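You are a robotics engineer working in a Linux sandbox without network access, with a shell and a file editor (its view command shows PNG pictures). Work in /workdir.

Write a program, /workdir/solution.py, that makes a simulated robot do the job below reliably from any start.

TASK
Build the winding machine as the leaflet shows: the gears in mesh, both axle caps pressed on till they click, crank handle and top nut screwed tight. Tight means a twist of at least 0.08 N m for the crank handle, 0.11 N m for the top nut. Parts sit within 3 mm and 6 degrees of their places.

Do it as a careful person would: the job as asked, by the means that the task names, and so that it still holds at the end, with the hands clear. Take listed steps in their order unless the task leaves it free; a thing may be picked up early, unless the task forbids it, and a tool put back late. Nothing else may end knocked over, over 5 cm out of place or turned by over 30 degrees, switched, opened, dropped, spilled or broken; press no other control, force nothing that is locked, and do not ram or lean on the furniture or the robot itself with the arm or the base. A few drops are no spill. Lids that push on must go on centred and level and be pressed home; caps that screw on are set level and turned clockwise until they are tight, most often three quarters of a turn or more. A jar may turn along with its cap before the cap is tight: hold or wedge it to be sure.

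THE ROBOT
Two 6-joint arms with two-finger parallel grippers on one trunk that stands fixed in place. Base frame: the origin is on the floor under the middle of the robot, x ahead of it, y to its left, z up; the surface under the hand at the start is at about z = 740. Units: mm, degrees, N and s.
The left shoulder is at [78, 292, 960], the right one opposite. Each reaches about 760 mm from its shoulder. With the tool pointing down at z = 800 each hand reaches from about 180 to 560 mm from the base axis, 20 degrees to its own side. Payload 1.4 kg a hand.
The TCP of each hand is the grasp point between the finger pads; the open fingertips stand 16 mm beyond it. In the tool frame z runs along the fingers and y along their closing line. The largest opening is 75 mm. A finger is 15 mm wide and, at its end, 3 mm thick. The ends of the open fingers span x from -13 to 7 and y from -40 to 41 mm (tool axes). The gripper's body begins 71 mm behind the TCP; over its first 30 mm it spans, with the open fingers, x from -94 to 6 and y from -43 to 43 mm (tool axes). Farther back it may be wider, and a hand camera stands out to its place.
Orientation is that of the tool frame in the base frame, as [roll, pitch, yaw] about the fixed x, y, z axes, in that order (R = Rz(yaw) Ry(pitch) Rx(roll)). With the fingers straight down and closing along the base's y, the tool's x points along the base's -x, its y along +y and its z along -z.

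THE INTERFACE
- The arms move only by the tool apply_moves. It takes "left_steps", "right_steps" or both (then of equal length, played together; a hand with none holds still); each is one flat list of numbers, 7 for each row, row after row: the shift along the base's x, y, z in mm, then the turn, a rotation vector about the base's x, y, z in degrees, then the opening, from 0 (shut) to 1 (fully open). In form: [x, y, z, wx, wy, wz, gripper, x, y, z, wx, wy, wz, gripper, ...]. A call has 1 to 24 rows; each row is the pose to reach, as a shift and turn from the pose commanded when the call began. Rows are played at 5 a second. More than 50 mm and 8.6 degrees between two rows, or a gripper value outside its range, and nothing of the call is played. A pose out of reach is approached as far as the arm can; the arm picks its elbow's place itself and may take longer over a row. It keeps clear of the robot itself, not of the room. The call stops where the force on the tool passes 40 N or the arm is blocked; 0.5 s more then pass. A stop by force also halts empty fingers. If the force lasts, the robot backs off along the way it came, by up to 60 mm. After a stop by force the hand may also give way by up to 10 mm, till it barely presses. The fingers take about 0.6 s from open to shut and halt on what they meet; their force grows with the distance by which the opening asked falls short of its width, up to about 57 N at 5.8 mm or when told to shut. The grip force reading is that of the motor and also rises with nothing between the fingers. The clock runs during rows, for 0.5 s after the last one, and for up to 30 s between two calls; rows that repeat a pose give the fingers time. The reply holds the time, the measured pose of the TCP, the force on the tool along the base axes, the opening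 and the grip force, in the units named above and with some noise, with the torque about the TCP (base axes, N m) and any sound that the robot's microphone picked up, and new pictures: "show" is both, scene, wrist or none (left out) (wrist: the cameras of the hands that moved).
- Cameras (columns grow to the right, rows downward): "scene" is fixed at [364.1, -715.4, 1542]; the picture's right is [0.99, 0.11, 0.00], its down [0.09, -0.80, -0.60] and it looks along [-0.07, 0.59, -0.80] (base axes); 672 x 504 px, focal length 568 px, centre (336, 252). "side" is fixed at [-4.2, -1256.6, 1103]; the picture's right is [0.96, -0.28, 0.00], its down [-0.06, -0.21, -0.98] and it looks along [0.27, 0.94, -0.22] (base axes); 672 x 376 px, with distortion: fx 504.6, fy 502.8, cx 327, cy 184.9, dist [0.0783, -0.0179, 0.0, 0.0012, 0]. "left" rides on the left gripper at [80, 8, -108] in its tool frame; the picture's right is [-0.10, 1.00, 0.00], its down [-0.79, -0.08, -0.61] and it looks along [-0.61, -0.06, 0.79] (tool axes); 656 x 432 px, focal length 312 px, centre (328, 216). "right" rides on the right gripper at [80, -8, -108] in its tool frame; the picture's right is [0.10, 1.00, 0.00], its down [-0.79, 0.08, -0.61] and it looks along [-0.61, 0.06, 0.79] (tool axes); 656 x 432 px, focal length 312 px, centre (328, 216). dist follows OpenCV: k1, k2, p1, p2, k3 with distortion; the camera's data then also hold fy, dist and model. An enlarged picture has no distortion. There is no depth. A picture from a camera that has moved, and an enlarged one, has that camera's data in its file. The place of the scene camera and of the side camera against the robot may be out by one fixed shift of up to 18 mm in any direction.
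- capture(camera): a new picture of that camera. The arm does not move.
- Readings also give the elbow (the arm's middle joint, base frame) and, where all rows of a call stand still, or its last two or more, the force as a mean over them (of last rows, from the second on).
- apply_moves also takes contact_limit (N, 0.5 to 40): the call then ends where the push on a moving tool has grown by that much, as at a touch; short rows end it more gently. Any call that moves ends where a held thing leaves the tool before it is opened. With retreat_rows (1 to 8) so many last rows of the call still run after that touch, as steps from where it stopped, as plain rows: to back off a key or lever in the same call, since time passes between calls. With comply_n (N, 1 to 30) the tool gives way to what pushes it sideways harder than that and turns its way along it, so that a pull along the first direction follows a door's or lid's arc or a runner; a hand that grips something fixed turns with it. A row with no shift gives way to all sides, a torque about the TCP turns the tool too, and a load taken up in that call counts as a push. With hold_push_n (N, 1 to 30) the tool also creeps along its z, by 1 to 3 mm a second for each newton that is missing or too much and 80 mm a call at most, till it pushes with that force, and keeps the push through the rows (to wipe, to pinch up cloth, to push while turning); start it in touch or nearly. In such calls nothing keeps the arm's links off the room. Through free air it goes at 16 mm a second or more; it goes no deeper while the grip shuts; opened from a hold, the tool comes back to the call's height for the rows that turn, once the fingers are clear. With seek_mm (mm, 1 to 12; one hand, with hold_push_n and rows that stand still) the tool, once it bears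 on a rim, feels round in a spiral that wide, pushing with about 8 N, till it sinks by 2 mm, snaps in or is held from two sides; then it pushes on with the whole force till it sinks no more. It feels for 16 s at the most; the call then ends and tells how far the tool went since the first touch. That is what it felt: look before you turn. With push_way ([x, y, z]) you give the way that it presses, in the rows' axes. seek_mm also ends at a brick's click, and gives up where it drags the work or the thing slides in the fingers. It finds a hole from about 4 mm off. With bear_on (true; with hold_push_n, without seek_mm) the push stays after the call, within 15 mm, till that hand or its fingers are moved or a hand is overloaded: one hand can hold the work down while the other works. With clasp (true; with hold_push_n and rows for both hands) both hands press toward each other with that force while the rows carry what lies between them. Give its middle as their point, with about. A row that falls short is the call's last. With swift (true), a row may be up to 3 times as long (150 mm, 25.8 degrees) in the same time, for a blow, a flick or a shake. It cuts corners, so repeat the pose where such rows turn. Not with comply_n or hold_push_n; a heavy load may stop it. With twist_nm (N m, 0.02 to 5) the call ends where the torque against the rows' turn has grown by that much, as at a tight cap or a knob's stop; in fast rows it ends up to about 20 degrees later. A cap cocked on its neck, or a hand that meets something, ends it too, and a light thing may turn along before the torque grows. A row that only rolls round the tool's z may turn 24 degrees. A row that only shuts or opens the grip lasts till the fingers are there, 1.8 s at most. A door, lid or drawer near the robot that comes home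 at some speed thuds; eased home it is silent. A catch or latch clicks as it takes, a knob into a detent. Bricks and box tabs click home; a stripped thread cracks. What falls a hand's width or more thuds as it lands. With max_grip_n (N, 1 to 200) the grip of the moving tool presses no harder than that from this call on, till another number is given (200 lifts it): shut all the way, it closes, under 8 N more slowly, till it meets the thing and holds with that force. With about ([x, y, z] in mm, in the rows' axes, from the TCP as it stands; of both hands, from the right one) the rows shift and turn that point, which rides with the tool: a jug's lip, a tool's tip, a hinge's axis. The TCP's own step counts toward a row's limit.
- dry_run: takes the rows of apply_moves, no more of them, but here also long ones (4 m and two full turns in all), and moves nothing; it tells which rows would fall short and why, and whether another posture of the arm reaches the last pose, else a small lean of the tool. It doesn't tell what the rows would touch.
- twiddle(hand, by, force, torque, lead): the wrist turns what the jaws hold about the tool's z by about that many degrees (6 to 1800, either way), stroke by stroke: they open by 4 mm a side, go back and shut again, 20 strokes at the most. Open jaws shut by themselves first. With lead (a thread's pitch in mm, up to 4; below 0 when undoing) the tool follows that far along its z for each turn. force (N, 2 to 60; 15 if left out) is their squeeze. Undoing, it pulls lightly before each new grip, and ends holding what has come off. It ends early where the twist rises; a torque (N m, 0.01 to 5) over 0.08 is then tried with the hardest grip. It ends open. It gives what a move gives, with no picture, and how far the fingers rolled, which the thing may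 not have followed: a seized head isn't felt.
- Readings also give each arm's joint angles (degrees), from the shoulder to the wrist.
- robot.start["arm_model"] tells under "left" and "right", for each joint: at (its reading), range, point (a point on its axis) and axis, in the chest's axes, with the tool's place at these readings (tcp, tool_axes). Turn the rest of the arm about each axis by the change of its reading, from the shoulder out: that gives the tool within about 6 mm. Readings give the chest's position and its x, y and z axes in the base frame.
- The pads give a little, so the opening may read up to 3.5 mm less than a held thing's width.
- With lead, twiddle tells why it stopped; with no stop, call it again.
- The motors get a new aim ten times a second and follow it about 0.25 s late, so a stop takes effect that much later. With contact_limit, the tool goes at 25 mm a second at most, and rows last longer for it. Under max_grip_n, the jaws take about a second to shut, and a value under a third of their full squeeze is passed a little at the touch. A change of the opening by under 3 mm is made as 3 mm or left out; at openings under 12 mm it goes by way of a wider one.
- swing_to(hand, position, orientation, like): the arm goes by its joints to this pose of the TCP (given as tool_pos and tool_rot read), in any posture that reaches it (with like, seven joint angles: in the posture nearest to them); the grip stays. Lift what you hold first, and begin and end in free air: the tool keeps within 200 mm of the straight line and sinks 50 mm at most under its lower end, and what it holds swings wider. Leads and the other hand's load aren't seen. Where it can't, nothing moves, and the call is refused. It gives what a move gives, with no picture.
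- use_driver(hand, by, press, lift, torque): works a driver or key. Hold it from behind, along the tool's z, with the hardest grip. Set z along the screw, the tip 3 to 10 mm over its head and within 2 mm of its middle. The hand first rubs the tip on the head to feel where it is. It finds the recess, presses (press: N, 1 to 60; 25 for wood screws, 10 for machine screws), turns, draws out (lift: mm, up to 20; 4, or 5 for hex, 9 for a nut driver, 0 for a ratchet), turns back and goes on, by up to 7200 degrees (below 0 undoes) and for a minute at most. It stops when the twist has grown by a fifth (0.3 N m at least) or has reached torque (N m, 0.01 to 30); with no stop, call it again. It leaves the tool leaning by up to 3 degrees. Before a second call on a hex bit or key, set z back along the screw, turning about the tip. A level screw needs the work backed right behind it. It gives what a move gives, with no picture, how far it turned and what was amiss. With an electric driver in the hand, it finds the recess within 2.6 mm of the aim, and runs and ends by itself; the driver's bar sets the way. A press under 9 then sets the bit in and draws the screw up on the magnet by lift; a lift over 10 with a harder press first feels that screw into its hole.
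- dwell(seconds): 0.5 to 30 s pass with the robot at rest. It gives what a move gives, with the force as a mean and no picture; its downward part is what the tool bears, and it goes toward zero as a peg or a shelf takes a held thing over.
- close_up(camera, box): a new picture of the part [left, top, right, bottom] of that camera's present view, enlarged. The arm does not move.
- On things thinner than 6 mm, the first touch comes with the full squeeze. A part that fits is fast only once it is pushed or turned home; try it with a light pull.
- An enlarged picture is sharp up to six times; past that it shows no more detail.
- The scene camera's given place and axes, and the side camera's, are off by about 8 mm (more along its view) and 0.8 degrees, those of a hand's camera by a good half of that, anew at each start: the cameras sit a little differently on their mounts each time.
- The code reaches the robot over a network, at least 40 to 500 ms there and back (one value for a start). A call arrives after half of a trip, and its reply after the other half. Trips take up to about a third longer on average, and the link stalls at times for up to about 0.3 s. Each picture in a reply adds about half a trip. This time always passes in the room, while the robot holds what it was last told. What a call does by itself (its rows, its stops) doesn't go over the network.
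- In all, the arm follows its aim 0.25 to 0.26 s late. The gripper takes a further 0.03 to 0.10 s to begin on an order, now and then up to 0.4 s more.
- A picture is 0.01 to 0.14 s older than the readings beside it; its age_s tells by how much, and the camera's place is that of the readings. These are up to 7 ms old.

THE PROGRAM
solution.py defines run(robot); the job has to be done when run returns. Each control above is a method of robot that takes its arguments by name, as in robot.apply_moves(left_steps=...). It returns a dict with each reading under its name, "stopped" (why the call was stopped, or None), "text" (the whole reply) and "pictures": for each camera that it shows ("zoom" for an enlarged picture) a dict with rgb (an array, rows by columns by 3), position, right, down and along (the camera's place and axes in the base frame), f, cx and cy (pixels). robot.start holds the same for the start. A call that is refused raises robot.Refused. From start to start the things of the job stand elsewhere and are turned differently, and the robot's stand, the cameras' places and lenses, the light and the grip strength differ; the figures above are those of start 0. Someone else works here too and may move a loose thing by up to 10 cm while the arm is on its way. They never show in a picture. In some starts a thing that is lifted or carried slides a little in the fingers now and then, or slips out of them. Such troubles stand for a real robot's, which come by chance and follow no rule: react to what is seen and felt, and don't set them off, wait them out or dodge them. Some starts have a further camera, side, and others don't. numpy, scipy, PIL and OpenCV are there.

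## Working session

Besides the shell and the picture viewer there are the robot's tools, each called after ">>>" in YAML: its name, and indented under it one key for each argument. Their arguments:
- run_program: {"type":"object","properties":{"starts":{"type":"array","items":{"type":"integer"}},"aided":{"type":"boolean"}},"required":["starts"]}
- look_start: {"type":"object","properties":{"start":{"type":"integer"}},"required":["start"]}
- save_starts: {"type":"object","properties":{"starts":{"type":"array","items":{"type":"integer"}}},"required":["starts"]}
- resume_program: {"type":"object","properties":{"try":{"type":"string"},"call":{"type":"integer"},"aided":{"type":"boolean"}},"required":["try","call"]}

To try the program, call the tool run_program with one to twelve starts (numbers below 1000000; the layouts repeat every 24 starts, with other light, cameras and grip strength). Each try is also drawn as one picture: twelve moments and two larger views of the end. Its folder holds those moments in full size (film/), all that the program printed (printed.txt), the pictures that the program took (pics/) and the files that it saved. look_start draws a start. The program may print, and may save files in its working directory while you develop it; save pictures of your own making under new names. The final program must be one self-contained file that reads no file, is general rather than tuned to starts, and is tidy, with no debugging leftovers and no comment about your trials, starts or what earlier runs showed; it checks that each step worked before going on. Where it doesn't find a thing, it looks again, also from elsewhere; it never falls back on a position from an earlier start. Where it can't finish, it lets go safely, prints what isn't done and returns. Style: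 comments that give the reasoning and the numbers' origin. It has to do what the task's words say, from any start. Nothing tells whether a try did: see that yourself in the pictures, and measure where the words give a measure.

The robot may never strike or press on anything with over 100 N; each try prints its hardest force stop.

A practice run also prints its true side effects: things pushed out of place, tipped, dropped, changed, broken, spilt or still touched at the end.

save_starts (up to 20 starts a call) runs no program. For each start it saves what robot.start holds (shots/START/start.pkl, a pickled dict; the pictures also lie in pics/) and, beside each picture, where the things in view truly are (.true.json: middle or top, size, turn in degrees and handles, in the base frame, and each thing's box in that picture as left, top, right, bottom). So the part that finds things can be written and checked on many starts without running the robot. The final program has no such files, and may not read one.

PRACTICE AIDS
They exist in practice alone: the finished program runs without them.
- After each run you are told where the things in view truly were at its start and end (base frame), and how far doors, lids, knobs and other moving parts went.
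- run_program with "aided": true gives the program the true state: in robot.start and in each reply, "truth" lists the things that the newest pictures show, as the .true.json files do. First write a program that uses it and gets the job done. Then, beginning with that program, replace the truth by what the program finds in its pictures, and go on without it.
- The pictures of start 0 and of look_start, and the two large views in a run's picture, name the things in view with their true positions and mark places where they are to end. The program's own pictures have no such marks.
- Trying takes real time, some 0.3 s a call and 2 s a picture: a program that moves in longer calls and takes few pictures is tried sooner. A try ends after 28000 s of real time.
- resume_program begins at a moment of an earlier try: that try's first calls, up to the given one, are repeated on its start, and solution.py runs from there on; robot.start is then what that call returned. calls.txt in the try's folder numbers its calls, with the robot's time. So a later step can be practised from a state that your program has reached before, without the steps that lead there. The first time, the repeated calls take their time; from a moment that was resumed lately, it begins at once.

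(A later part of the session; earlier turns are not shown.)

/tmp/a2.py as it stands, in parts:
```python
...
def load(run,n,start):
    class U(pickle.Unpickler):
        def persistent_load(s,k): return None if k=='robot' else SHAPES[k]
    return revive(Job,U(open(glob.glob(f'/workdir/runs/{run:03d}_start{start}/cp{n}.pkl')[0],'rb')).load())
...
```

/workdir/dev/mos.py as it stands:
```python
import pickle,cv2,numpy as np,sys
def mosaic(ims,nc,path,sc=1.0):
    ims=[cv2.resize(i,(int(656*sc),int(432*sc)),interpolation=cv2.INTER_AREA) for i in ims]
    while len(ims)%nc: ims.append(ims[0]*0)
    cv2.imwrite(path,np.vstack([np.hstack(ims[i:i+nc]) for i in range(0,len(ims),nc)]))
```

```bash
cd /workdir; grep -niE "\b(start [0-9]|trial|run [0-9]|earlier|debug|truth|TODO|tried|practice|aided|open\(|pickle)" final.py; sed -n '/^class Carry/,/^# -.*leaflet.s steps/p' final.py
```

```text
2040:            ways, tried = self.pickups(arm, part, where, side_grips(part.shape)), []
2045:                if offers and cost < limit and kind not in tried:
2046:                    tried.append(kind)
class Carry(Search):
    wary = False  # set once a step has gone wrong

    def plan(self, part, seat, where):
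        """Cost, arm, grasp and width for taking the part from this pose so that the same grasp can seat it."""
        scene, best, limit = self.scene(part), None, np.inf
        turns = seat.turned(wrap(YAWS[None] - YAWS[:, None]))
        for lean in LEANS:
            for rank, grip in enumerate(GRIPS[part.shape]):
                for arm in self.arms.values():
                    take = grasp_options(scene, arm, part.shape, where, grip, lean, TAKING)
                    put = grasp_options(scene, arm, part.shape, seat(), grip, lean, seat.rises)
                    fixed = turns + (lean / 22) ** 2 + 2 * rank
                    limit, n = cheapest(
                        fixed + take.rough[:, None] + 1.5 * put.bound(seat.window),
                        lambda n: fixed.flat[n] + take.cost(n // 36) + 1.5 * put.worst(n % 36, seat.window), limit)
                    if n is not None:
                        best = arm, inv(where) @ take.Ts[n // 36], grip[1]
        return limit, best

    def pickups(self, arm, part, where, grips, skews=(0,)):
        """Those of these (grasps, width) with which the arm can lift the part from there: cost, grasp, width.
        Fingers that close at a skew turn a lying part until it is square to them."""
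        scene, found = self.scene(part), []
        for (G, width), skew in itertools.product(grips, skews):
            Ts, gap = where @ G @ pose(PAD), opening(G[0] @ pose(R=rot([skew, 0, 0])), width)
            Ts[:, :3, :3] = rot([0, 0, skew]) @ Ts[:, :3, :3]
            Ts = scene.lifted(Ts[(Ts[:, 2, 2] < -0.3) & (askew(Ts) < 3)] @ pose(-PAD), gap, 3.5)
            options = Options(scene, arm, Ts, gap, TAKING, 2 * askew(Ts) + 8 * (1 + Ts[:, 2, 2]) + (skew / 15) ** 2)
            found += [(options.cost(i), inv(where) @ Ts[i], width) for i in np.argsort(options.rough)[:40]]
        return sorted((f for f in found if np.isfinite(f[0])), key=lambda f: f[0])

    def any_grasp(self, part):
        """The easiest way to pick the part up in order to put it elsewhere: arm, grasp and width."""
        shape, tilt, found = part.shape, angle(part.pose[:3, 2], UP), []
        for arm in self.arms.values():
            pickups = functools.partial(self.pickups, arm, part, part.pose)
            if tilt < 45:
                ways = pickups([(G[fits], grip[1]) for grip in GRIPS[shape] for lean in LEANS
                                for G, fits in [grasps(shape, grip, lean)] if fits.any()])
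            else:
                skews = (0, 20, -20, 35, -35) if tilt < 135 else (0,)
                ways = pickups(side_grips(shape), skews)
                ways += [(cost + 3, G, width) for cost, G, width in pickups(side_grips(shape, True), skews)]
                ways += pickups([lengthwise(shape)] * (shape in (HANDLE, CORE, CAP, NUT)))
            found += [(cost, arm, G, width) for cost, G, width in ways]
        return min(found, key=lambda f: f[0], default=(0,))[1:]

    def relay(self, part, seat, where):
        """Cost, arm, grasp and width for taking the part so that the other hand can take it over and seat it."""
        best, limit = None, np.inf
        for arm in self.arms.values():
            ways, tried = self.pickups(arm, part, where, side_grips(part.shape)), []
            offers = ways and list(self.receptions(self.other(arm), part, seat))
            for cost, G, width in ways:
                # Grasps that differ only by a turn about a round part's axis pass it on alike.
                kind = G[2].round(1).tolist() + [round(heading(G[:3, 1])) % 180] * bool(part.shape.period)
                if offers and cost < limit and kind not in tried:
                    tried.append(kind)
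                    cost += self.meeting(arm, inv(G), width - 2.5, offers)[0]
                    if cost < limit:
                        limit, best = cost, (arm, G, width)
        return limit, best

    def receptions(self, arm, part, seat):
        """The grasps with which this arm could seat the part, with their costs and widths."""
        scene, turns = self.scene(part), seat.turned(wrap(YAWS[None] - YAWS[:, None]))
        for rank, grip in enumerate(GRIPS[part.shape]):
            for lean in LEANS[:10]:
                put = grasp_options(scene, arm, part.shape, seat(), grip, lean, seat.rises)
                costs = (turns + [put.worst(j, seat.window) for j in range(36)]).min(1) + (lean / 22) ** 2 + 2 * rank
                for G, fits, cost in zip(*grasps(part.shape, grip, lean), costs):
                    if fits and np.isfinite(cost):
                        yield cost, G, grip[1]

    def midair(self, arm):
        """Tool poses of all kinds in the free space between the two arms."""
        Ts = np.tile(np.eye(4), (20000, 1, 1))
        Ts[:, :3, :3] = Rotation.random(len(Ts), random_state=0).as_matrix()
        Ts[:, :3, 3] = np.random.default_rng(0).uniform([300, -120, 10], [460, 120, 130], (len(Ts), 3)) + ABOVE_ALL * UP
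        return Ts[(leeway(arm.solve(Ts)) > 12) & (Ts[:, 1, 2] * SIDE[arm.hand] < 0.1)]

    def meeting(self, giver, local, gap, offers):
        """Cost, the giver's pose, and the other hand's grasp and width for passing on a part held like this."""
        taker, scene = self.other(giver), self.scene()
        skin, ranked = apply(inv(local), hand_skin(round(gap) + 2)), []
        for cost, G, width in offers:
            P = apply(inv(G), skin)
            room = min(hand_distance(P, width).min(), hand_distance(P + [0, 0, 15], width + OPEN).min())
            if room > 0.5:
                ranked.append((cost + (max(6 - room, 0) / 1.2) ** 2, G, width))
        Ts, best, limit = self.midair(giver), None, np.inf
        gives = Options(scene, giver, Ts, 75, (-30,))
        for cost, G, width in sorted(ranked, key=lambda r: r[0])[:24]:
            near, far = (Options(scene, taker, backed(Ts @ local @ G, mm), 75, (-30,)) for mm in (0, 100))

            def total(i):
                # Of the skeletons, the forearms and wrists must keep apart; the hands were tested above.
                a, b = (skeleton(arm.hand, arm.solve(T)) for arm, T in ((giver, Ts[i]), (taker, near.Ts[i])))
                room = min(np.linalg.norm(p[:8, None] - q, axis=2).min() for p, q in ((a, b), (b, a)))
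                return cost + gives.cost(i) + near.cost(i) + far.cost(i) if room > 125 else np.inf

            limit, i = cheapest(cost + gives.rough + near.rough + far.rough, total, limit)
            if i is not None:
                best = Ts[i], G, width
        return limit, best

    def hand_over(self, giver, T, G, width):
        part, taker = giver.held, self.other(giver)
        self.go(giver, T)
        self.see(giver, part, SLID)
        taker.grip(width + OPEN + 6)
        self.go(taker, backed(part.pose @ G, 100))
        for mm in (40, 16, 0, 0):
            if mm or np.linalg.norm(gap6(part.pose @ G, taker.pose, PAD)[:3]) > 1.2:
                taker.line(backed(part.pose @ G, mm), 5 + mm / 3, PAD)
                self.see(taker, part, SLID)
        self.clasp(taker, part, width)
        giver.grip(giver.gap + OPEN + 6)
        giver.held = None
        giver.line(backed(giver.pose, 25), 8, free=False)
        taker.line(backed(taker.pose, 70), 20)
        self.see(taker, part, SLID)
        self.park(giver)

    def resting(self, arm):
        """Tool poses that put the held part on a free, level spot toward the middle, the best first;
        upright if it can stand and the grasp allows."""
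        part, scene, gap = arm.held, self.scene(), min(arm.gap + OPEN, 75)
        spots = np.mgrid[-160:121:20, -440:441:20, 0:1].reshape(3, -1).T + self.base.pose[:3, 3]
        ring = np.array([rot([0, 0, a])[:, 0] for a in range(0, 360, 30)])
        ground = scene.ground(spots[:, None] + ring * (part.shape.radius + 8))
        spots[:, 2] = ground[:, 0]
        room = np.linalg.norm(spots[:, None, :2] - scene.points[::4, :2], axis=2).min(1) - part.shape.radius
        reach = np.hypot(spots[:, 0] - 60, np.abs(spots[:, 1]) + 300)
        costs = (np.maximum(reach - 420, 0) / 50) ** 2 + (np.maximum(60 - room, 0) / 15) ** 2
        costs += (np.maximum(330 - spots[:, 0], 0) / 30) ** 2
        # The table is sure to reach as near to the robot as the boards and the base do, but little farther.
        front = min(apply(t.pose, t.shape.corners)[:, 0].min() for t in self.things.values() if t.shape in SLABS)
        costs[spots[:, 0] - part.shape.radius < front - 10] = np.inf
        costs[(np.ptp(ground, axis=1) > 0) | (ground[:, 0] > TABLE + 10) | (room < 15)] = np.inf
        chosen, axis, level = [], part.local[:3, 2], tool([0, 0, 0])[:3, :3]
        for i in np.argsort(costs)[:300]:
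            if len(chosen) < 16 and np.linalg.norm(spots[chosen] - spots[i], axis=1).min(initial=99) > 45:
                chosen.append(i)
        across = unit(UP - axis * axis[2])
        # A handle that is held by its top is put on its tip, at a slant, and topples from there.
        downs = [-axis] * (part.shape is not HANDLE) + [across] * (part.shape in HOLDS)
        for down in downs + [axis] * (part.shape is not HANDLE) + [unit(across - axis * k) for k in (0.6, 1, 2)]:
            R = tip_onto(level @ down, -UP) @ level
            P = apply(pose(R=R) @ part.local, part.shape.corners)
            rest = pose(-np.r_[P.mean(0)[:2], P[:, 2].min()], R)
            Ts = np.array([pose(spots[i]) @ spin(yaw) @ rest for i in chosen for yaw in YAWS[::3]])
            Ts = scene.lifted(Ts, gap, 8)
            options = Options(scene, arm, Ts, gap, (0, 40), np.repeat(costs[chosen], 12))
            found = sorted((options.cost(i), i) for i in np.argsort(options.rough)[:40])
            if np.isfinite(found[0][0]):
                return [Ts[i] for cost, i in found if np.isfinite(cost)]
        raise Trouble(f"there is no free spot for the {part.name}")

    def set_down(self, arm, seat):
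        """Puts the held part down where it will be easiest to take it on to its seat."""
        part, costs, spots = arm.held, [], self.resting(arm)
        for T in spots[:24]:
            where = levelled(part.shape, T @ part.local)
            upright = angle(where[:3, 2], UP) < 45
            costs.append((self.plan if upright else self.relay)(part, seat, where)[0])
            if min(costs) < 10 + len(costs):
                break
        T = spots[np.argmin(costs)]
        self.go(arm, raised(T, 40))
        self.see(arm, part, SLID)
        T = min(self.resting(arm), key=lambda S: np.linalg.norm(gap6(S, T)))
        self.go(arm, raised(T, 25))
        arm.line(arm.dipped(T, -5, PAD), about=PAD)
        arm.dip(gap6(arm.pose, T, PAD)[2] + 1.5, PAD)
        self.let_go(arm, None)
        arm.rise(60)

    def obtain(self, part, seat):
        """Gets the part into a grasp that can seat it. One that lies or stands on its head is passed from
        hand to hand; one that no single grasp serves is first moved to an easier spot."""
        for _ in range(6):
            if part.parent is None:
                self.find(part)
                part.local = levelled(part.shape, part.local)
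            direct = self.plan(part, seat, part.pose)[1]
            relay = not direct and angle(part.pose[:3, 2], UP) > 45 and self.relay(part, seat, part.pose)[1]
            plan = direct or relay or self.any_grasp(part)
            if not plan:
                raise Trouble(f"no hand can take the {part.name}")
            arm = plan[0]
            if not self.take(arm, part, *plan[1:]):
                continue
            if direct:
                return arm
            meeting = relay and self.meeting(arm, part.local, arm.gap, self.receptions(self.other(arm), part, seat))[1]
            if meeting:
                self.hand_over(arm, *meeting)
                return self.other(arm)
            self.set_down(arm, seat)
        raise Trouble(f"no grasp suits the {part.name}")

    def bring(self, arm, seat, height):
        """Takes the held part to this height over its seat, checking from above that the base is still there."""
        for again in (False, True):
            Ts = np.array([seat() @ spin(yaw) @ inv(arm.held.local) for yaw in YAWS])
            T = Options(self.scene(), arm, Ts, arm.gap + OPEN, seat.rises).best(seat.window, seat.turned(wrap(YAWS)))[1]
            if T is None:
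                break
            heights = [z for z in np.arange(height, ABOVE_ALL - seat()[2, 3], 10)
                       if leeway(arm.solve(raised(T, z))) > 8]
            self.go(arm, raised(T, max(heights, default=height)))
            self.see(arm, arm.held, SLID)
            # A camera that leans far sees little of the base, and mistakes distance for a sideways shift.
            if self.carrier or self.wary or arm.held.shape is GUIDE or angle(T[:3, 2], -UP) > 28:
                self.watch(arm, apply(seat(), [0, 0, height - 20]))
            eye = self.other(arm) if self.other(arm).watching else arm
            # From up there the base may be out of the picture; the second time, the other hand has just found it.
            if self.look(eye, self.base, SHOVED) or again:
                if heights:
                    self.go(arm, raised(self.fitted(arm, seat(), 0, T), height))
                return T
            self.find_slab(self.other(arm), self.base, *self.base.pose[:2, 3])
            self.park(self.other(arm))
        raise Trouble(f"the {arm.held.name} can't be brought to its place in this grasp")


# ---------------------------------------------------------------- the leaflet's steps
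```

>>> run_program:
  starts: [96,97,99,102,105,109,112,114,20,21,22,23]

```text
start 96: the program ran to its end; ended at 2138 s after 1094 calls; force stops 0; side effects: none; picture: runs/055_start96/film.png
truly, at the start (base frame, mm): machine base middle [383.0, -14.0, 816.0], turned 141.0 degrees; large gear middle [473.0, -303.0, 757.0], turned -100.0 degrees; idler gear middle [271.0, -223.0, 756.0], turned -33.0 degrees; spindle gear middle [280.0, -297.0, 780.0], turned 169.0 degrees; yarn plate middle [513.0, 318.0, 754.0], turned -14.0 degrees; winding core middle [282.0, 250.0, 776.0], turned -97.0 degrees; yarn guide middle [432.0, 360.0, 801.0], turned 4.0 degrees; axle cap middle [273.0, -424.0, 750.0], turned 75.0 degrees; axle cap middle [503.0, -391.0, 753.0], turned -118.0 degrees; crank handle middle [379.0, -449.0, 753.0], turned -178.0 degrees; top nut middle [497.0, 206.0, 754.0], turned -161.0 degrees; machine parts board middle [377.0, 296.0, 751.0], turned -86.0 degrees; gear board middle [403.0, -327.0, 749.0], turned -100.0 degrees
truly, at the end (base frame, mm): machine base middle [380.0, -17.0, 816.0], turned 138.0 degrees; large gear middle [324.0, 33.0, 775.0], turned -41.0 degrees; idler gear middle [382.0, -19.0, 775.0], turned -12.0 degrees; spindle gear middle [415.0, -47.0, 798.0], turned 147.0 degrees; yarn plate middle [415.0, -47.0, 812.0], turned -31.0 degrees; winding core middle [415.0, -47.0, 850.0], turned -121.0 degrees; yarn guide middle [470.0, -97.0, 801.0], turned -42.0 degrees; axle cap middle [383.0, -19.0, 794.0], turned -106.0 degrees; axle cap middle [324.0, 33.0, 794.0], turned -78.0 degrees; crank handle middle [353.0, 8.0, 796.0], turned -179.0 degrees; top nut middle [414.0, -47.0, 890.0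], turned 167.0 degrees; machine parts board middle [377.0, 296.0, 751.0], turned -86.0 degrees; gear board middle [403.0, -327.0, 749.0], turned -100.0 degrees
The winding machine is built.

start 97: the program ran to its end; ended at 1755 s after 1057 calls; force stops 0; side effects: none; picture: runs/055_start97/film.png
truly, at the start (base frame, mm): machine base middle [460.0, 65.0, 816.0], turned 131.0 degrees; large gear middle [622.0, -218.0, 757.0], turned 85.0 degrees; idler gear middle [471.0, -143.0, 757.0], turned -126.0 degrees; spindle gear middle [408.0, -345.0, 778.0], turned -17.0 degrees; yarn plate middle [541.0, 300.0, 754.0], turned 169.0 degrees; winding core middle [428.0, 457.0, 776.0], turned 70.0 degrees; yarn guide middle [559.0, 449.0, 801.0], turned -4.0 degrees; axle cap middle [364.0, -130.0, 747.0], turned -92.0 degrees; axle cap middle [498.0, -265.0, 753.0], turned -175.0 degrees; crank handle middle [359.0, -292.0, 750.0], turned -162.0 degrees; top nut middle [669.0, 468.0, 748.0], turned -41.0 degrees; gear board middle [525.0, -227.0, 749.0], turned -92.0 degrees; machine parts board middle [495.0, 393.0, 751.0], turned -94.0 degrees
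truly, at the end (base frame, mm): machine base middle [454.0, 62.0, 816.0], turned 132.0 degrees; large gear middle [404.0, 117.0, 775.0], turned 58.0 degrees; idler gear middle [456.0, 59.0, 775.0], turned 62.0 degrees; spindle gear middle [485.0, 28.0, 798.0], turned -174.0 degrees; yarn plate middle [485.0, 28.0, 812.0], turned -82.0 degrees; winding core middle [485.0, 28.0, 850.0], turned -172.0 degrees; yarn guide middle [535.0, -27.0, 801.0], turned -48.0 degrees; axle cap middle [457.0, 59.0, 794.0], turned -81.0 degrees; axle cap middle [404.0, 117.0, 794.0], turned -171.0 degrees; crank handle middle [424.0, 149.0, 796.0], turned 90.0 degrees; top nut middle [485.0, 28.0, 890.0], turned -78.0 degrees; machine parts board middle [495.0, 393.0, 751.0], turned -94.0 degrees; gear board middle [525.0, -227.0, 749.0], turned -92.0 degrees
truly, parts that move: light switch rocker turns from -7 (shut) to 7 (open) degrees: 7 at the start, 7 to 7 on the way, 7 at the end
At the idler gear: the idler gear is not where it was.
The winding machine is built.

start 99: the program ran to its end; ended at 2004 s after 1095 calls; force stops 0; side effects: none; picture: runs/055_start99/film.png
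truly, at the start (base frame, mm): machine base middle [396.0, -107.0, 816.0], turned -13.0 degrees; large gear middle [534.0, -385.0, 757.0], turned -24.0 degrees; idler gear middle [380.0, -279.0, 757.0], turned -85.0 degrees; spindle gear middle [281.0, -414.0, 778.0], turned 37.0 degrees; yarn plate middle [476.0, 155.0, 754.0], turned 141.0 degrees; winding core middle [564.0, 333.0, 774.0], turned 148.0 degrees; yarn guide middle [478.0, 291.0, 801.0], turned -2.0 degrees; axle cap middle [570.0, -500.0, 747.0], turned 172.0 degrees; axle cap middle [356.0, -395.0, 753.0], turned 28.0 degrees; crank handle middle [524.0, -536.0, 749.0], turned 115.0 degrees; top nut middle [565.0, 254.0, 752.0], turned 53.0 degrees; gear board middle [433.0, -370.0, 749.0], turned -91.0 degrees; machine parts board middle [416.0, 234.0, 751.0], turned -92.0 degrees
truly, at the end (base frame, mm): machine base middle [398.0, -111.0, 816.0], turned -18.0 degrees; large gear middle [470.0, -133.0, 775.0], turned 174.0 degrees; idler gear middle [395.0, -110.0, 775.0], turned 168.0 degrees; spindle gear middle [354.0, -97.0, 798.0], turned 54.0 degrees; yarn plate middle [354.0, -97.0, 812.0], turned 146.0 degrees; winding core middle [354.0, -97.0, 850.0], turned 146.0 degrees; yarn guide middle [284.0, -75.0, 801.0], turned -18.0 degrees; axle cap middle [470.0, -134.0, 794.0], turned -148.0 degrees; axle cap middle [395.0, -110.0, 794.0], turned 50.0 degrees; crank handle middle [432.0, -130.0, 796.0], turned 68.0 degrees; top nut middle [354.0, -97.0, 890.0], turned 7.0 degrees; gear board middle [433.0, -370.0, 749.0], turned -91.0 degrees; machine parts board middle [416.0, 234.0, 751.0], turned -92.0 degrees
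At the winding core: the left arm was stopped in row 8 (left hand): the held thing left the tool.
The winding machine is built.

start 102: the program ran to its end; ended at 2387 s after 1196 calls; force stops 0; side effects: none; picture: runs/055_start102/film.png
truly, at the start (base frame, mm): machine base middle [440.0, -132.0, 816.0], turned 62.0 degrees; large gear middle [523.0, -387.0, 757.0], turned -89.0 degrees; idler gear middle [312.0, -357.0, 756.0], turned 165.0 degrees; spindle gear middle [344.0, -459.0, 780.0], turned 138.0 degrees; yarn plate middle [564.0, 129.0, 754.0], turned -115.0 degrees; winding core middle [511.0, 301.0, 774.0], turned -177.0 degrees; yarn guide middle [526.0, 235.0, 801.0], turned 0.0 degrees; axle cap middle [566.0, -559.0, 747.0], turned -73.0 degrees; axle cap middle [426.0, -552.0, 747.0], turned 175.0 degrees; crank handle middle [429.0, -385.0, 755.0], turned 148.0 degrees; top nut middle [418.0, 194.0, 754.0], turned -54.0 degrees; gear board middle [459.0, -424.0, 749.0], turned -89.0 degrees; machine parts board middle [466.0, 175.0, 751.0], turned -90.0 degrees
truly, at the end (base frame, mm): machine base middle [415.0, -115.0, 816.0], turned 74.0 degrees; large gear middle [436.0, -43.0, 775.0], turned -39.0 degrees; idler gear middle [413.0, -118.0, 775.0], turned -47.0 degrees; spindle gear middle [402.0, -159.0, 798.0], turned -16.0 degrees; yarn plate middle [402.0, -159.0, 812.0], turned -14.0 degrees; winding core middle [402.0, -159.0, 850.0], turned 166.0 degrees; yarn guide middle [381.0, -230.0, 801.0], turned 74.0 degrees; axle cap middle [414.0, -118.0, 794.0], turned -127.0 degrees; axle cap middle [436.0, -43.0, 794.0], turned -176.0 degrees; crank handle middle [466.0, -67.0, 796.0],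 turned -177.0 degrees; top nut middle [402.0, -159.0, 890.0], turned -60.0 degrees; gear board middle [459.0, -424.0, 749.0], turned -89.0 degrees; machine parts board middle [466.0, 175.0, 751.0], turned -90.0 degrees
At the crank handle: the base is not where it was.
The winding machine is built.

start 105: the program ran to its end; ended at 1645 s after 996 calls; force stops 0; side effects: none; picture: runs/055_start105/film.png
truly, at the start (base frame, mm): machine base middle [390.0, -76.0, 816.0], turned 163.0 degrees; large gear middle [484.0, -384.0, 757.0], turned 27.0 degrees; idler gear middle [261.0, -474.0, 755.0], turned -160.0 degrees; spindle gear middle [339.0, -323.0, 778.0], turned 140.0 degrees; yarn plate middle [303.0, 170.0, 754.0], turned 59.0 degrees; winding core middle [367.0, 293.0, 776.0], turned 150.0 degrees; yarn guide middle [482.0, 241.0, 801.0], turned -2.0 degrees; axle cap middle [317.0, -552.0, 753.0], turned -174.0 degrees; axle cap middle [555.0, -517.0, 753.0], turned -112.0 degrees; crank handle middle [304.0, -389.0, 755.0], turned 91.0 degrees; top nut middle [257.0, 265.0, 748.0], turned 82.0 degrees; machine parts board middle [420.0, 183.0, 751.0], turned -92.0 degrees; gear board middle [419.0, -443.0, 749.0], turned -89.0 degrees; machine leaflet middle [688.0, -111.0, 873.0], turned -90.0 degrees
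truly, at the end (base frame, mm): machine base middle [384.0, -74.0, 816.0], turned 158.0 degrees; large gear middle [315.0, -46.0, 775.0], turned -18.0 degrees; idler gear middle [388.0, -75.0, 775.0], turned -132.0 degrees; spindle gear middle [427.0, -91.0, 798.0], turned 175.0 degrees; yarn plate middle [427.0, -91.0, 812.0], turned 87.0 degrees; winding core middle [427.0, -91.0, 850.0], turned 177.0 degrees; yarn guide middle [496.0, -118.0, 801.0], turned -22.0 degrees; axle cap middle [388.0, -75.0, 794.0], turned -36.0 degrees; axle cap middle [315.0, -46.0, 794.0], turned -87.0 degrees; crank handle middle [351.0, -58.0, 796.0], turned -117.0 degrees; top nut middle [427.0, -91.0, 890.0], turned 59.0 degrees; gear board middle [419.0, -443.0, 749.0], turned -89.0 degrees; machine parts board middle [420.0, 184.0, 751.0], turned -92.0 degrees
The winding machine is built.

start 109: the program ran to its end; ended at 1738 s after 1029 calls; force stops 0; side effects: none; picture: runs/055_start109/film.png
truly, at the start (base frame, mm): machine base middle [384.0, -54.0, 816.0], turned -1.0 degrees; large gear middle [478.0, -255.0, 757.0], turned 177.0 degrees; idler gear middle [275.0, -346.0, 757.0], turned -11.0 degrees; spindle gear middle [266.0, -227.0, 780.0], turned -68.0 degrees; yarn plate middle [366.0, 186.0, 754.0], turned -43.0 degrees; winding core middle [575.0, 349.0, 770.0], turned -83.0 degrees; yarn guide middle [462.0, 314.0, 801.0], turned -2.0 degrees; axle cap middle [396.0, -436.0, 750.0], turned 167.0 degrees; axle cap middle [440.0, -366.0, 753.0], turned -93.0 degrees; crank handle middle [555.0, -417.0, 749.0], turned 165.0 degrees; top nut middle [267.0, 229.0, 754.0], turned 136.0 degrees; gear board middle [395.0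, -318.0, 749.0], turned -94.0 degrees; machine parts board middle [400.0, 256.0, 751.0], turned -92.0 degrees; machine leaflet middle [659.0, -14.0, 873.0], turned -89.0 degrees
truly, at the end (base frame, mm): machine base middle [383.0, -60.0, 816.0], turned -3.0 degrees; large gear middle [458.0, -64.0, 775.0], turned 151.0 degrees; idler gear middle [379.0, -60.0, 775.0], turned -70.0 degrees; spindle gear middle [337.0, -58.0, 798.0], turned -44.0 degrees; yarn plate middle [337.0, -58.0, 812.0], turned -42.0 degrees; winding core middle [337.0, -58.0, 850.0], turned -132.0 degrees; yarn guide middle [263.0, -54.0, 801.0], turned 177.0 degrees; axle cap middle [379.0, -60.0, 794.0], turned -93.0 degrees; axle cap middle [458.0, -64.0, 794.0], turned -85.0 degrees; crank handle middle [424.0, -46.0, 796.0], turned 30.0 degrees; top nut middle [337.0, -58.0, 890.0], turned 103.0 degrees; gear board middle [395.0, -318.0, 749.0], turned -94.0 degrees; machine parts board middle [400.0, 256.0, 751.0], turned -92.0 degrees
truly, parts that move: light switch rocker turns from -7 (shut) to 7 (open) degrees: 7 at the start, 7 to 7 on the way, 7 at the end
The winding machine is built.

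start 112: the program ran to its end; ended at 2068 s after 1011 calls; force stops 0; side effects: none; picture: runs/055_start112/film.png
truly, at the start (base frame, mm): machine base middle [401.0, -110.0, 816.0], turned 51.0 degrees; large gear middle [524.0, -367.0, 757.0], turned -157.0 degrees; idler gear middle [364.0, -411.0, 757.0], turned 156.0 degrees; spindle gear middle [308.0, -528.0, 778.0], turned 169.0 degrees; yarn plate middle [429.0, 170.0, 754.0], turned -63.0 degrees; winding core middle [307.0, 184.0, 770.0], turned -140.0 degrees; yarn guide middle [532.0, 235.0, 801.0], turned 0.0 degrees; axle cap middle [548.0, -532.0, 753.0], turned 137.0 degrees; axle cap middle [617.0, -476.0, 747.0], turned 173.0 degrees; crank handle middle [586.0, -521.0, 755.0], turned 129.0 degrees; top nut middle [387.0, 262.0, 754.0], turned -148.0 degrees; gear board middle [452.0, -463.0, 749.0], turned -83.0 degrees; machine parts board middle [471.0, 175.0, 751.0], turned -90.0 degrees
truly, at the end (base frame, mm): machine base middle [393.0, -101.0, 816.0], turned 54.0 degrees; large gear middle [438.0, -41.0, 775.0], turned 14.0 degrees; idler gear middle [391.0, -104.0, 775.0], turned 129.0 degrees; spindle gear middle [366.0, -138.0, 798.0], turned -148.0 degrees; yarn plate middle [366.0, -138.0, 812.0], turned -56.0 degrees; winding core middle [366.0, -138.0, 850.0], turned -146.0 degrees; yarn guide middle [322.0, -198.0, 801.0], turned 54.0 degrees; axle cap middle [438.0, -41.0, 794.0], turned 152.0 degrees; axle cap middle [391.0, -104.0, 794.0], turned 156.0 degrees; crank handle middle [475.0, -32.0, 796.0], turned 166.0 degrees; top nut middle [366.0, -138.0, 890.0], turned -131.0 degrees; gear board middle [452.0, -463.0, 749.0], turned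 -83.0 degrees; machine parts board middle [471.0, 175.0, 751.0], turned -90.0 degrees
The winding machine is built.

start 114: the program ran to its end; ended at 1817 s after 1069 calls; force stops 0; side effects: none; picture: runs/055_start114/film.png
truly, at the start (base frame, mm): machine base middle [368.0, 36.0, 816.0], turned -105.0 degrees; large gear middle [514.0, -283.0, 757.0], turned -96.0 degrees; idler gear middle [402.0, -251.0, 757.0], turned -87.0 degrees; spindle gear middle [274.0, -383.0, 780.0], turned 74.0 degrees; yarn plate middle [500.0, 322.0, 754.0], turned -85.0 degrees; winding core middle [408.0, 302.0, 776.0], turned -168.0 degrees; yarn guide middle [456.0, 417.0, 801.0], turned 8.0 degrees; axle cap middle [288.0, -246.0, 753.0], turned -7.0 degrees; axle cap middle [576.0, -381.0, 747.0], turned 116.0 degrees; crank handle middle [251.0, -223.0, 752.0], turned 131.0 degrees; top nut middle [393.0, 414.0, 754.0], turned -27.0 degrees; gear board middle [407.0, -290.0, 749.0], turned -90.0 degrees; machine parts board middle [405.0, 349.0, 751.0], turned -82.0 degrees
truly, at the end (base frame, mm): machine base middle [366.0, 38.0, 816.0], turned -104.0 degrees; large gear middle [348.0, -34.0, 775.0], turned -137.0 degrees; idler gear middle [367.0, 42.0, 775.0], turned 160.0 degrees; spindle gear middle [377.0, 83.0, 798.0], turned -106.0 degrees; yarn plate middle [377.0, 83.0, 812.0], turned -14.0 degrees; winding core middle [377.0, 83.0, 850.0], turned -104.0 degrees; yarn guide middle [395.0, 155.0, 801.0], turned -105.0 degrees; axle cap middle [348.0, -35.0, 794.0], turned 36.0 degrees; axle cap middle [367.0, 42.0, 794.0], turned -169.0 degrees; crank handle middle [320.0, -60.0, 796.0], turned 77.0 degrees; top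 nut middle [377.0, 83.0, 890.0], turned -40.0 degrees; machine parts board middle [405.0, 349.0, 751.0], turned -82.0 degrees; gear board middle [407.0, -290.0, 749.0], turned -90.0 degrees
At the crank handle: the left arm was stopped in row 8 (right hand): the held thing left the tool.
The winding machine is built.

start 20: the program ran to its end; ended at 1737 s after 995 calls; force stops 0; side effects: none; picture: runs/055_start20/film.png
truly, at the start (base frame, mm): machine base middle [454.0, -144.0, 816.0], turned -113.0 degrees; large gear middle [535.0, -387.0, 757.0], turned -176.0 degrees; idler gear middle [306.0, -435.0, 755.0], turned -31.0 degrees; spindle gear middle [400.0, -540.0, 780.0], turned -174.0 degrees; yarn plate middle [569.0, 170.0, 753.0], turned 81.0 degrees; winding core middle [554.0, 273.0, 776.0], turned 0.0 degrees; yarn guide middle [495.0, 267.0, 801.0], turned -8.0 degrees; axle cap middle [385.0, -482.0, 753.0], turned 153.0 degrees; axle cap middle [543.0, -543.0, 753.0], turned 152.0 degrees; crank handle middle [422.0, -362.0, 755.0], turned -63.0 degrees; top nut middle [377.0, 237.0, 754.0], turned 17.0 degrees; gear board middle [461.0, -438.0, 749.0], turned -87.0 degrees; machine parts board middle [427.0, 216.0, 751.0], turned -98.0 degrees
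truly, at the end (base frame, mm): machine base middle [445.0, -137.0, 816.0], turned -112.0 degrees; large gear middle [417.0, -206.0, 775.0], turned 98.0 degrees; idler gear middle [446.0, -133.0, 775.0], turned 145.0 degrees; spindle gear middle [462.0, -94.0, 798.0], turned -105.0 degrees; yarn plate middle [462.0, -94.0, 812.0], turned 77.0 degrees; winding core middle [462.0, -94.0, 850.0], turned 77.0 degrees; yarn guide middle [490.0, -25.0, 801.0], turned -112.0 degrees; axle cap middle [446.0, -133.0, 794.0], turned 152.0 degrees; axle cap middle [417.0, -206.0, 794.0], turned -142.0 degrees; crank handle middle [412.0, -168.0, 796.0], turned -92.0 degrees; top nut middle [462.0, -94.0, 890.0], turned -6.0 degrees; gear board middle [461.0, -438.0, 749.0], turned -87.0 degrees; machine parts board middle [427.0, 216.0, 751.0], turned -98.0 degrees
truly, parts that move: light switch rocker turns from -7 (shut) to 7 (open) degrees: 7 at the start, 7 to 7 on the way, 7 at the end
The winding machine is built.

start 21: the program ran to its end; ended at 2116 s after 990 calls; force stops 0; side effects: none; picture: runs/055_start21/film.png
truly, at the start (base frame, mm): machine base middle [416.0, 3.0, 816.0], turned 63.0 degrees; large gear middle [459.0, -276.0, 757.0], turned -96.0 degrees; idler gear middle [278.0, -217.0, 757.0], turned -65.0 degrees; spindle gear middle [266.0, -334.0, 780.0], turned 130.0 degrees; yarn plate middle [475.0, 251.0, 754.0], turned 68.0 degrees; winding core middle [322.0, 200.0, 774.0], turned -13.0 degrees; yarn guide middle [473.0, 364.0, 801.0], turned -9.0 degrees; axle cap middle [422.0, -359.0, 753.0], turned 164.0 degrees; axle cap middle [568.0, -344.0, 747.0], turned 103.0 degrees; crank handle middle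 [361.0, -218.0, 755.0], turned 41.0 degrees; top nut middle [559.0, 327.0, 751.0], turned -155.0 degrees; machine parts board middle [404.0, 314.0, 751.0], turned -99.0 degrees; gear board middle [390.0, -304.0, 749.0], turned -96.0 degrees; machine leaflet middle [682.0, 34.0, 873.0], turned -90.0 degrees
truly, at the end (base frame, mm): machine base middle [410.0, 8.0, 816.0], turned 64.0 degrees; large gear middle [444.0, 75.0, 775.0], turned -17.0 degrees; idler gear middle [408.0, 5.0, 775.0], turned 140.0 degrees; spindle gear middle [390.0, -33.0, 798.0], turned -139.0 degrees; yarn plate middle [390.0, -33.0, 812.0], turned 133.0 degrees; winding core middle [390.0, -33.0, 850.0], turned 43.0 degrees; yarn guide middle [356.0, -100.0, 801.0], turned -117.0 degrees; axle cap middle [444.0, 75.0, 793.0], turned 161.0 degrees; axle cap middle [409.0, 5.0, 794.0], turned 136.0 degrees; crank handle middle [480.0, 64.0, 796.0], turned -83.0 degrees; top nut middle [390.0, -33.0, 890.0], turned 178.0 degrees; gear board middle [390.0, -304.0, 749.0], turned -96.0 degrees; machine parts board middle [404.0, 314.0, 751.0], turned -99.0 degrees
truly, parts that move: light switch rocker turns from -7 (shut) to 7 (open) degrees: 7 at the start, 7 to 7 on the way, 7 at the end
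The winding machine is built.

start 22: the program ran to its end; ended at 2534 s after 1222 calls; force stops 0; side effects: none; picture: runs/055_start22/film.png
truly, at the start (base frame, mm): machine base middle [493.0, 38.0, 816.0], turned -148.0 degrees; large gear middle [521.0, -225.0, 757.0], turned 132.0 degrees; idler gear middle [377.0, -242.0, 757.0], turned 106.0 degrees; spindle gear middle [371.0, -370.0, 778.0], turned 155.0 degrees; yarn plate middle [489.0, 350.0, 754.0], turned -3.0 degrees; winding core middle [398.0, 221.0, 776.0], turned -62.0 degrees; yarn guide middle [562.0, 401.0, 801.0], turned 5.0 degrees; axle cap middle [389.0, -313.0, 753.0], turned -11.0 degrees; axle cap middle [649.0, -368.0, 753.0], turned -39.0 degrees; crank handle middle [685.0, -260.0, 749.0], turned 39.0 degrees; top nut middle [368.0, 380.0, 754.0], turned 31.0 degrees; machine parts board middle [508.0, 335.0, 751.0], turned -85.0 degrees; gear board middle [515.0, -292.0, 749.0], turned -84.0 degrees
truly, at the end (base frame, mm): machine base middle [488.0, 43.0, 816.0], turned -147.0 degrees; large gear middle [426.0, 3.0, 775.0], turned 52.0 degrees; idler gear middle [492.0, 45.0, 775.0], turned -25.0 degrees; spindle gear middle [527.0, 68.0, 798.0], turned -171.0 degrees; yarn plate middle [527.0, 68.0, 812.0], turned 11.0 degrees; winding core middle [527.0, 68.0, 850.0], turned 11.0 degrees; yarn guide middle [590.0, 108.0, 801.0], turned -147.0 degrees; axle cap middle [491.0, 45.0, 794.0], turned 21.0 degrees; axle cap middle [425.0, 3.0, 794.0], turned -20.0 degrees; crank handle middle [449.0, 33.0, 796.0], turned -69.0 degrees; top nut middle [527.0, 68.0, 890.0], turned 42.0 degrees; machine parts board middle [508.0, 335.0, 751.0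], turned -85.0 degrees; gear board middle [515.0, -292.0, 749.0], turned -84.0 degrees
truly, parts that move: light switch rocker turns from -7 (shut) to 7 (open) degrees: 7 at the start, 7 to 7 on the way, 7 at the end
At the yarn guide: the yarn guide is not where it was.
At the yarn guide: the yarn guide is not where it was.
The winding machine is built.

start 23: the program ran to its end; ended at 1899 s after 1027 calls; force stops 0; side effects: none; picture: runs/055_start23/film.png
truly, at the start (base frame, mm): machine base middle [379.0, -42.0, 816.0], turned -10.0 degrees; large gear middle [406.0, -240.0, 757.0], turned 86.0 degrees; idler gear middle [295.0, -430.0, 757.0], turned 174.0 degrees; spindle gear middle [261.0, -242.0, 780.0], turned 60.0 degrees; yarn plate middle [435.0, 188.0, 754.0], turned 81.0 degrees; winding core middle [518.0, 313.0, 776.0], turned 20.0 degrees; yarn guide middle [448.0, 301.0, 801.0], turned -6.0 degrees; axle cap middle [370.0, -368.0, 753.0], turned -169.0 degrees; axle cap middle [552.0, -325.0, 747.0], turned -152.0 degrees; crank handle middle [249.0, -336.0, 755.0], turned -129.0 degrees; top nut middle [358.0, 290.0, 754.0], turned 31.0 degrees; machine parts board middle [381.0, 247.0, 751.0], turned -96.0 degrees; gear board middle [360.0, -320.0, 749.0], turned -87.0 degrees; machine leaflet middle [667.0, -56.0, 873.0], turned -93.0 degrees
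truly, at the end (base frame, mm): machine base middle [367.0, 32.0, 816.0], turned -3.0 degrees; large gear middle [441.0, 29.0, 775.0], turned -12.0 degrees; idler gear middle [363.0, 33.0, 775.0], turned 71.0 degrees; spindle gear middle [320.0, 34.0, 798.0], turned -142.0 degrees; yarn plate middle [320.0, 34.0, 812.0], turned 130.0 degrees; winding core middle [320.0, 34.0, 850.0], turned 40.0 degrees; yarn guide middle [247.0, 38.0, 801.0], turned 177.0 degrees; axle cap middle [441.0, 29.0, 794.0], turned -162.0 degrees; axle cap middle [363.0, 32.0, 794.0], turned -85.0 degrees; crank handle middle [479.0, 21.0, 796.0], turned -92.0 degrees; top nut middle [321.0, 34.0, 890.0], turned 58.0 degrees; gear board middle [360.0, -320.0, 749.0], turned -87.0 degrees; machine parts board middle [381.0, 247.0, 751.0], turned -96.0 degrees
The winding machine is built.
```

```bash
cd /workdir; ls runs/055_start23/film; ls runs/055_start23/pics | wc -l; ls runs/055_start23/pics | head -20; head -60 runs/055_start23/calls.txt | tr '\n' ';'; cat dev/pc.py; for s in 054_start100 054_start110 055_start99 055_start114; do echo $s; grep -vE "s (apply_moves|close_up|swing_to)$" runs/$s/calls.txt | head; done
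```

```text
00_0s.png
01_55s.png
02_112s.png
03_171s.png
04_275s.png
05_427s.png
06_660s.png
07_863s.png
08_1062s.png
09_1250s.png
10_1546s.png
11_1899s.png
742
000_left.json
000_left.png
000_right.json
000_right.png
000_scene.json
000_scene.png
000_side.json
000_side.png
003_zoom.json
003_zoom.png
006_zoom.json
006_zoom.png
010_zoom.json
010_zoom.png
011_zoom.json
011_zoom.png
014_zoom.json
014_zoom.png
016_zoom.json
016_zoom.png
1 0.9 s swing_to;2 1.8 s apply_moves;3 2.1 s close_up;4 3.2 s swing_to;5 4.2 s apply_moves;6 4.4 s close_up;7 7.8 s apply_moves;8 11.6 s apply_moves;9 11.9 s close_up;10 12.5 s close_up;11 16.2 s apply_moves;12 16.5 s close_up;13 20.2 s apply_moves;14 20.5 s close_up;15 24.6 s apply_moves;16 24.8 s close_up;17 28.2 s apply_moves;18 28.5 s close_up;19 31.7 s apply_moves;20 31.9 s close_up;21 32.5 s close_up;22 37.1 s apply_moves;23 37.4 s close_up;24 38.0 s close_up;25 41.0 s apply_moves;26 44.8 s apply_moves;27 45.0 s close_up;28 49.2 s apply_moves;29 49.4 s close_up;30 50.0 s close_up;31 54.8 s apply_moves;32 55.1 s close_up;33 59.2 s apply_moves;34 59.4 s close_up;35 62.9 s apply_moves;36 63.2 s close_up;37 66.9 s apply_moves;38 67.1 s close_up;39 67.8 s close_up;40 71.2 s apply_moves;41 71.5 s close_up;42 75.3 s apply_moves;43 75.6 s close_up;44 79.8 s apply_moves;45 83.2 s apply_moves;46 83.5 s close_up;47 87.0 s apply_moves;48 90.8 s apply_moves;49 91.1 s close_up;50 91.5 s close_up;51 92.6 s close_up;52 98.2 s apply_moves;53 98.4 s close_up;54 99.0 s close_up;55 103.9 s apply_moves;56 104.2 s close_up;57 108.4 s apply_moves;58 112.3 s apply_moves;59 112.5 s close_up;60 113.0 s close_up;"""raw pictures by call number: pc.py RUN_START call call ..."""
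import sys,glob,cv2,numpy as np;sys.path.insert(0,'/workdir/dev')
from mos import mosaic
r,s=sys.argv[1].split('_');d=f'/workdir/runs/{int(r):03d}_start{s}/'
nums=sorted(int(f.split('/')[-1].split('_')[0]) for f in glob.glob(d+'pics/*_zoom.png'))
calls=[int(l.split()[0]) for l in open(d+'calls.txt') if 'close_up' in l]
m=dict(zip(calls,nums));fs=[]
for a in sys.argv[2:]:
    c=min(m,key=lambda k:abs(k-int(a)));fs.append(f'{d}pics/{m[c]:03d}_zoom.png');print(c,fs[-1])
ims=[cv2.imread(f) for f in fs]
mosaic([np.clip(i*max(min(2.2,110/i.mean()),1),0,255).astype('uint8') for i in ims],min(3,len(fs)) if len(fs)!=4 else 2,'/workdir/v/m.jpg',.72 if len(fs)>4 else .9)
054_start100
054_start110
055_start99
055_start114
```

View /workdir/runs/055_start23/film.png

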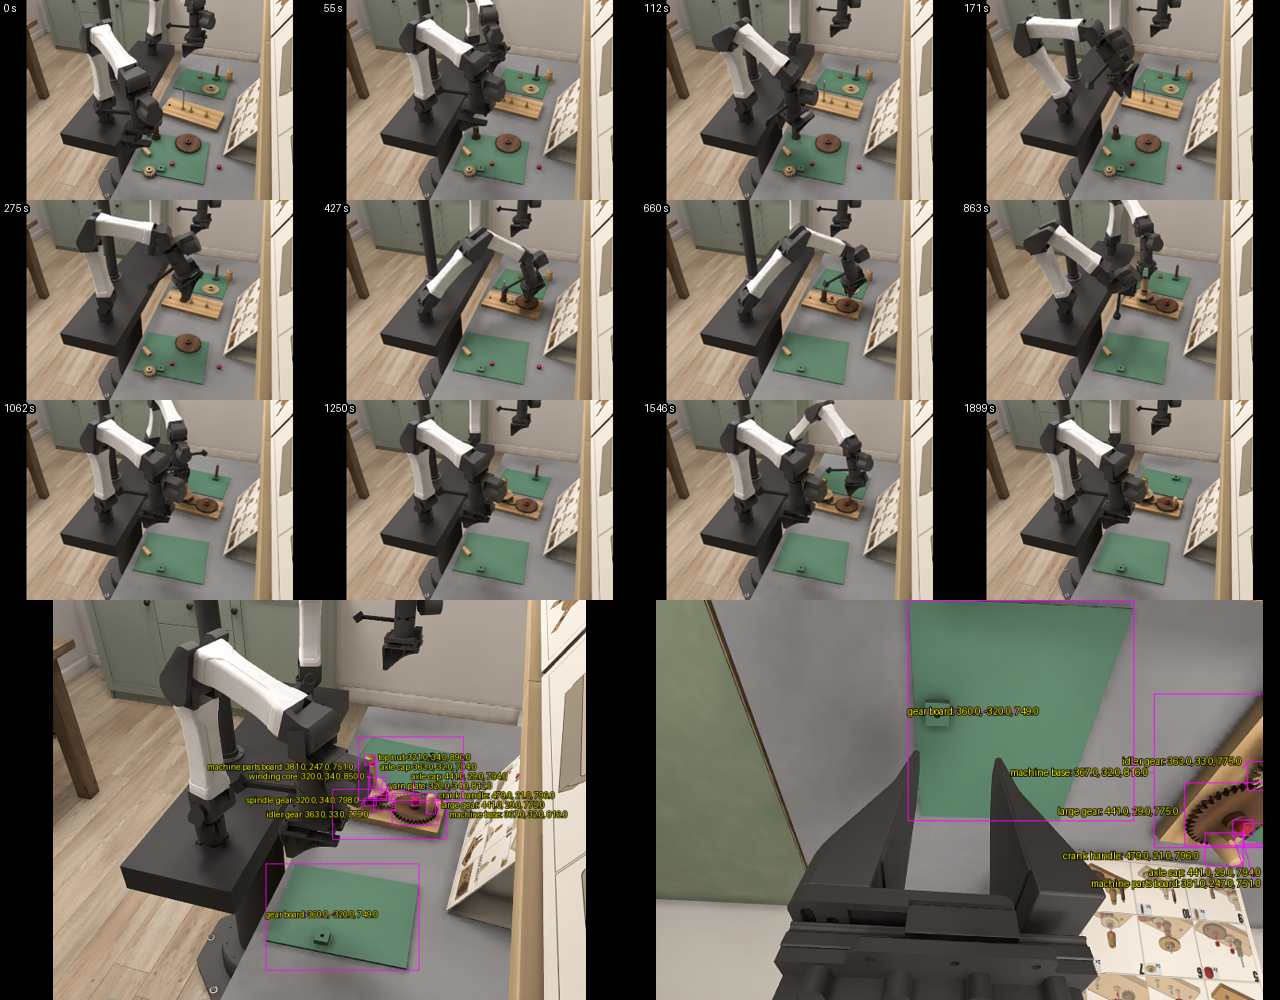

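```bash
cd /workdir; python3 - <<'E'
import json,glob,numpy as np
for f in sorted(glob.glob('runs/055_start23/pics/0[0-3]*_zoom.json')):
    d=json.load(open(f));R=np.array([d['right'],d['down'],d['along']]).T;p=np.array(d['position'])
    # fingertip in camera frame (right hand figures; the left is its mirror)
    M=np.array([[0.10,1,0],[-.79,.08,-.61],[-.61,.06,.79]]);tip=M@(np.array([0,0,16])-[80,-8,-108])
    print(f[-13:-10],p.round(),'tips z',round((p+R@tip)[2]))
E
python3 dev/pc.py 55_23 3 6 9 12 14 16 18 20 23
```

```text
003 [ 217.  161. 1094.] tips z 970
006 [ 182. -475. 1069.] tips z 944
010 [ 225. -198. 1038.] tips z 951
011 [ 225. -198. 1038.] tips z 951
014 [ 234. -204. 1029.] tips z 928
016 [ 179.  -65. 1032.] tips z 936
019 [ 292. -241. 1034.] tips z 936
021 [ 142. -160.  964.] tips z 897
024 [ 153. -157. 1044.] tips z 946
025 [ 153. -157. 1044.] tips z 946
028 [ 219. -309. 1110.] tips z 985
029 [ 219. -309. 1110.] tips z 985
033 [ 198.  159. 1026.] tips z 939
035 [ 230.  134. 1095.] tips z 981
036 [ 230.  134. 1095.] tips z 981
039 [ 155.   46. 1032.] tips z 937
3 /workdir/runs/055_start23/pics/003_zoom.png
6 /workdir/runs/055_start23/pics/006_zoom.png
9 /workdir/runs/055_start23/pics/010_zoom.png
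12 /workdir/runs/055_start23/pics/014_zoom.png
14 /workdir/runs/055_start23/pics/016_zoom.png
16 /workdir/runs/055_start23/pics/019_zoom.png
18 /workdir/runs/055_start23/pics/021_zoom.png
20 /workdir/runs/055_start23/pics/024_zoom.png
23 /workdir/runs/055_start23/pics/028_zoom.png
```

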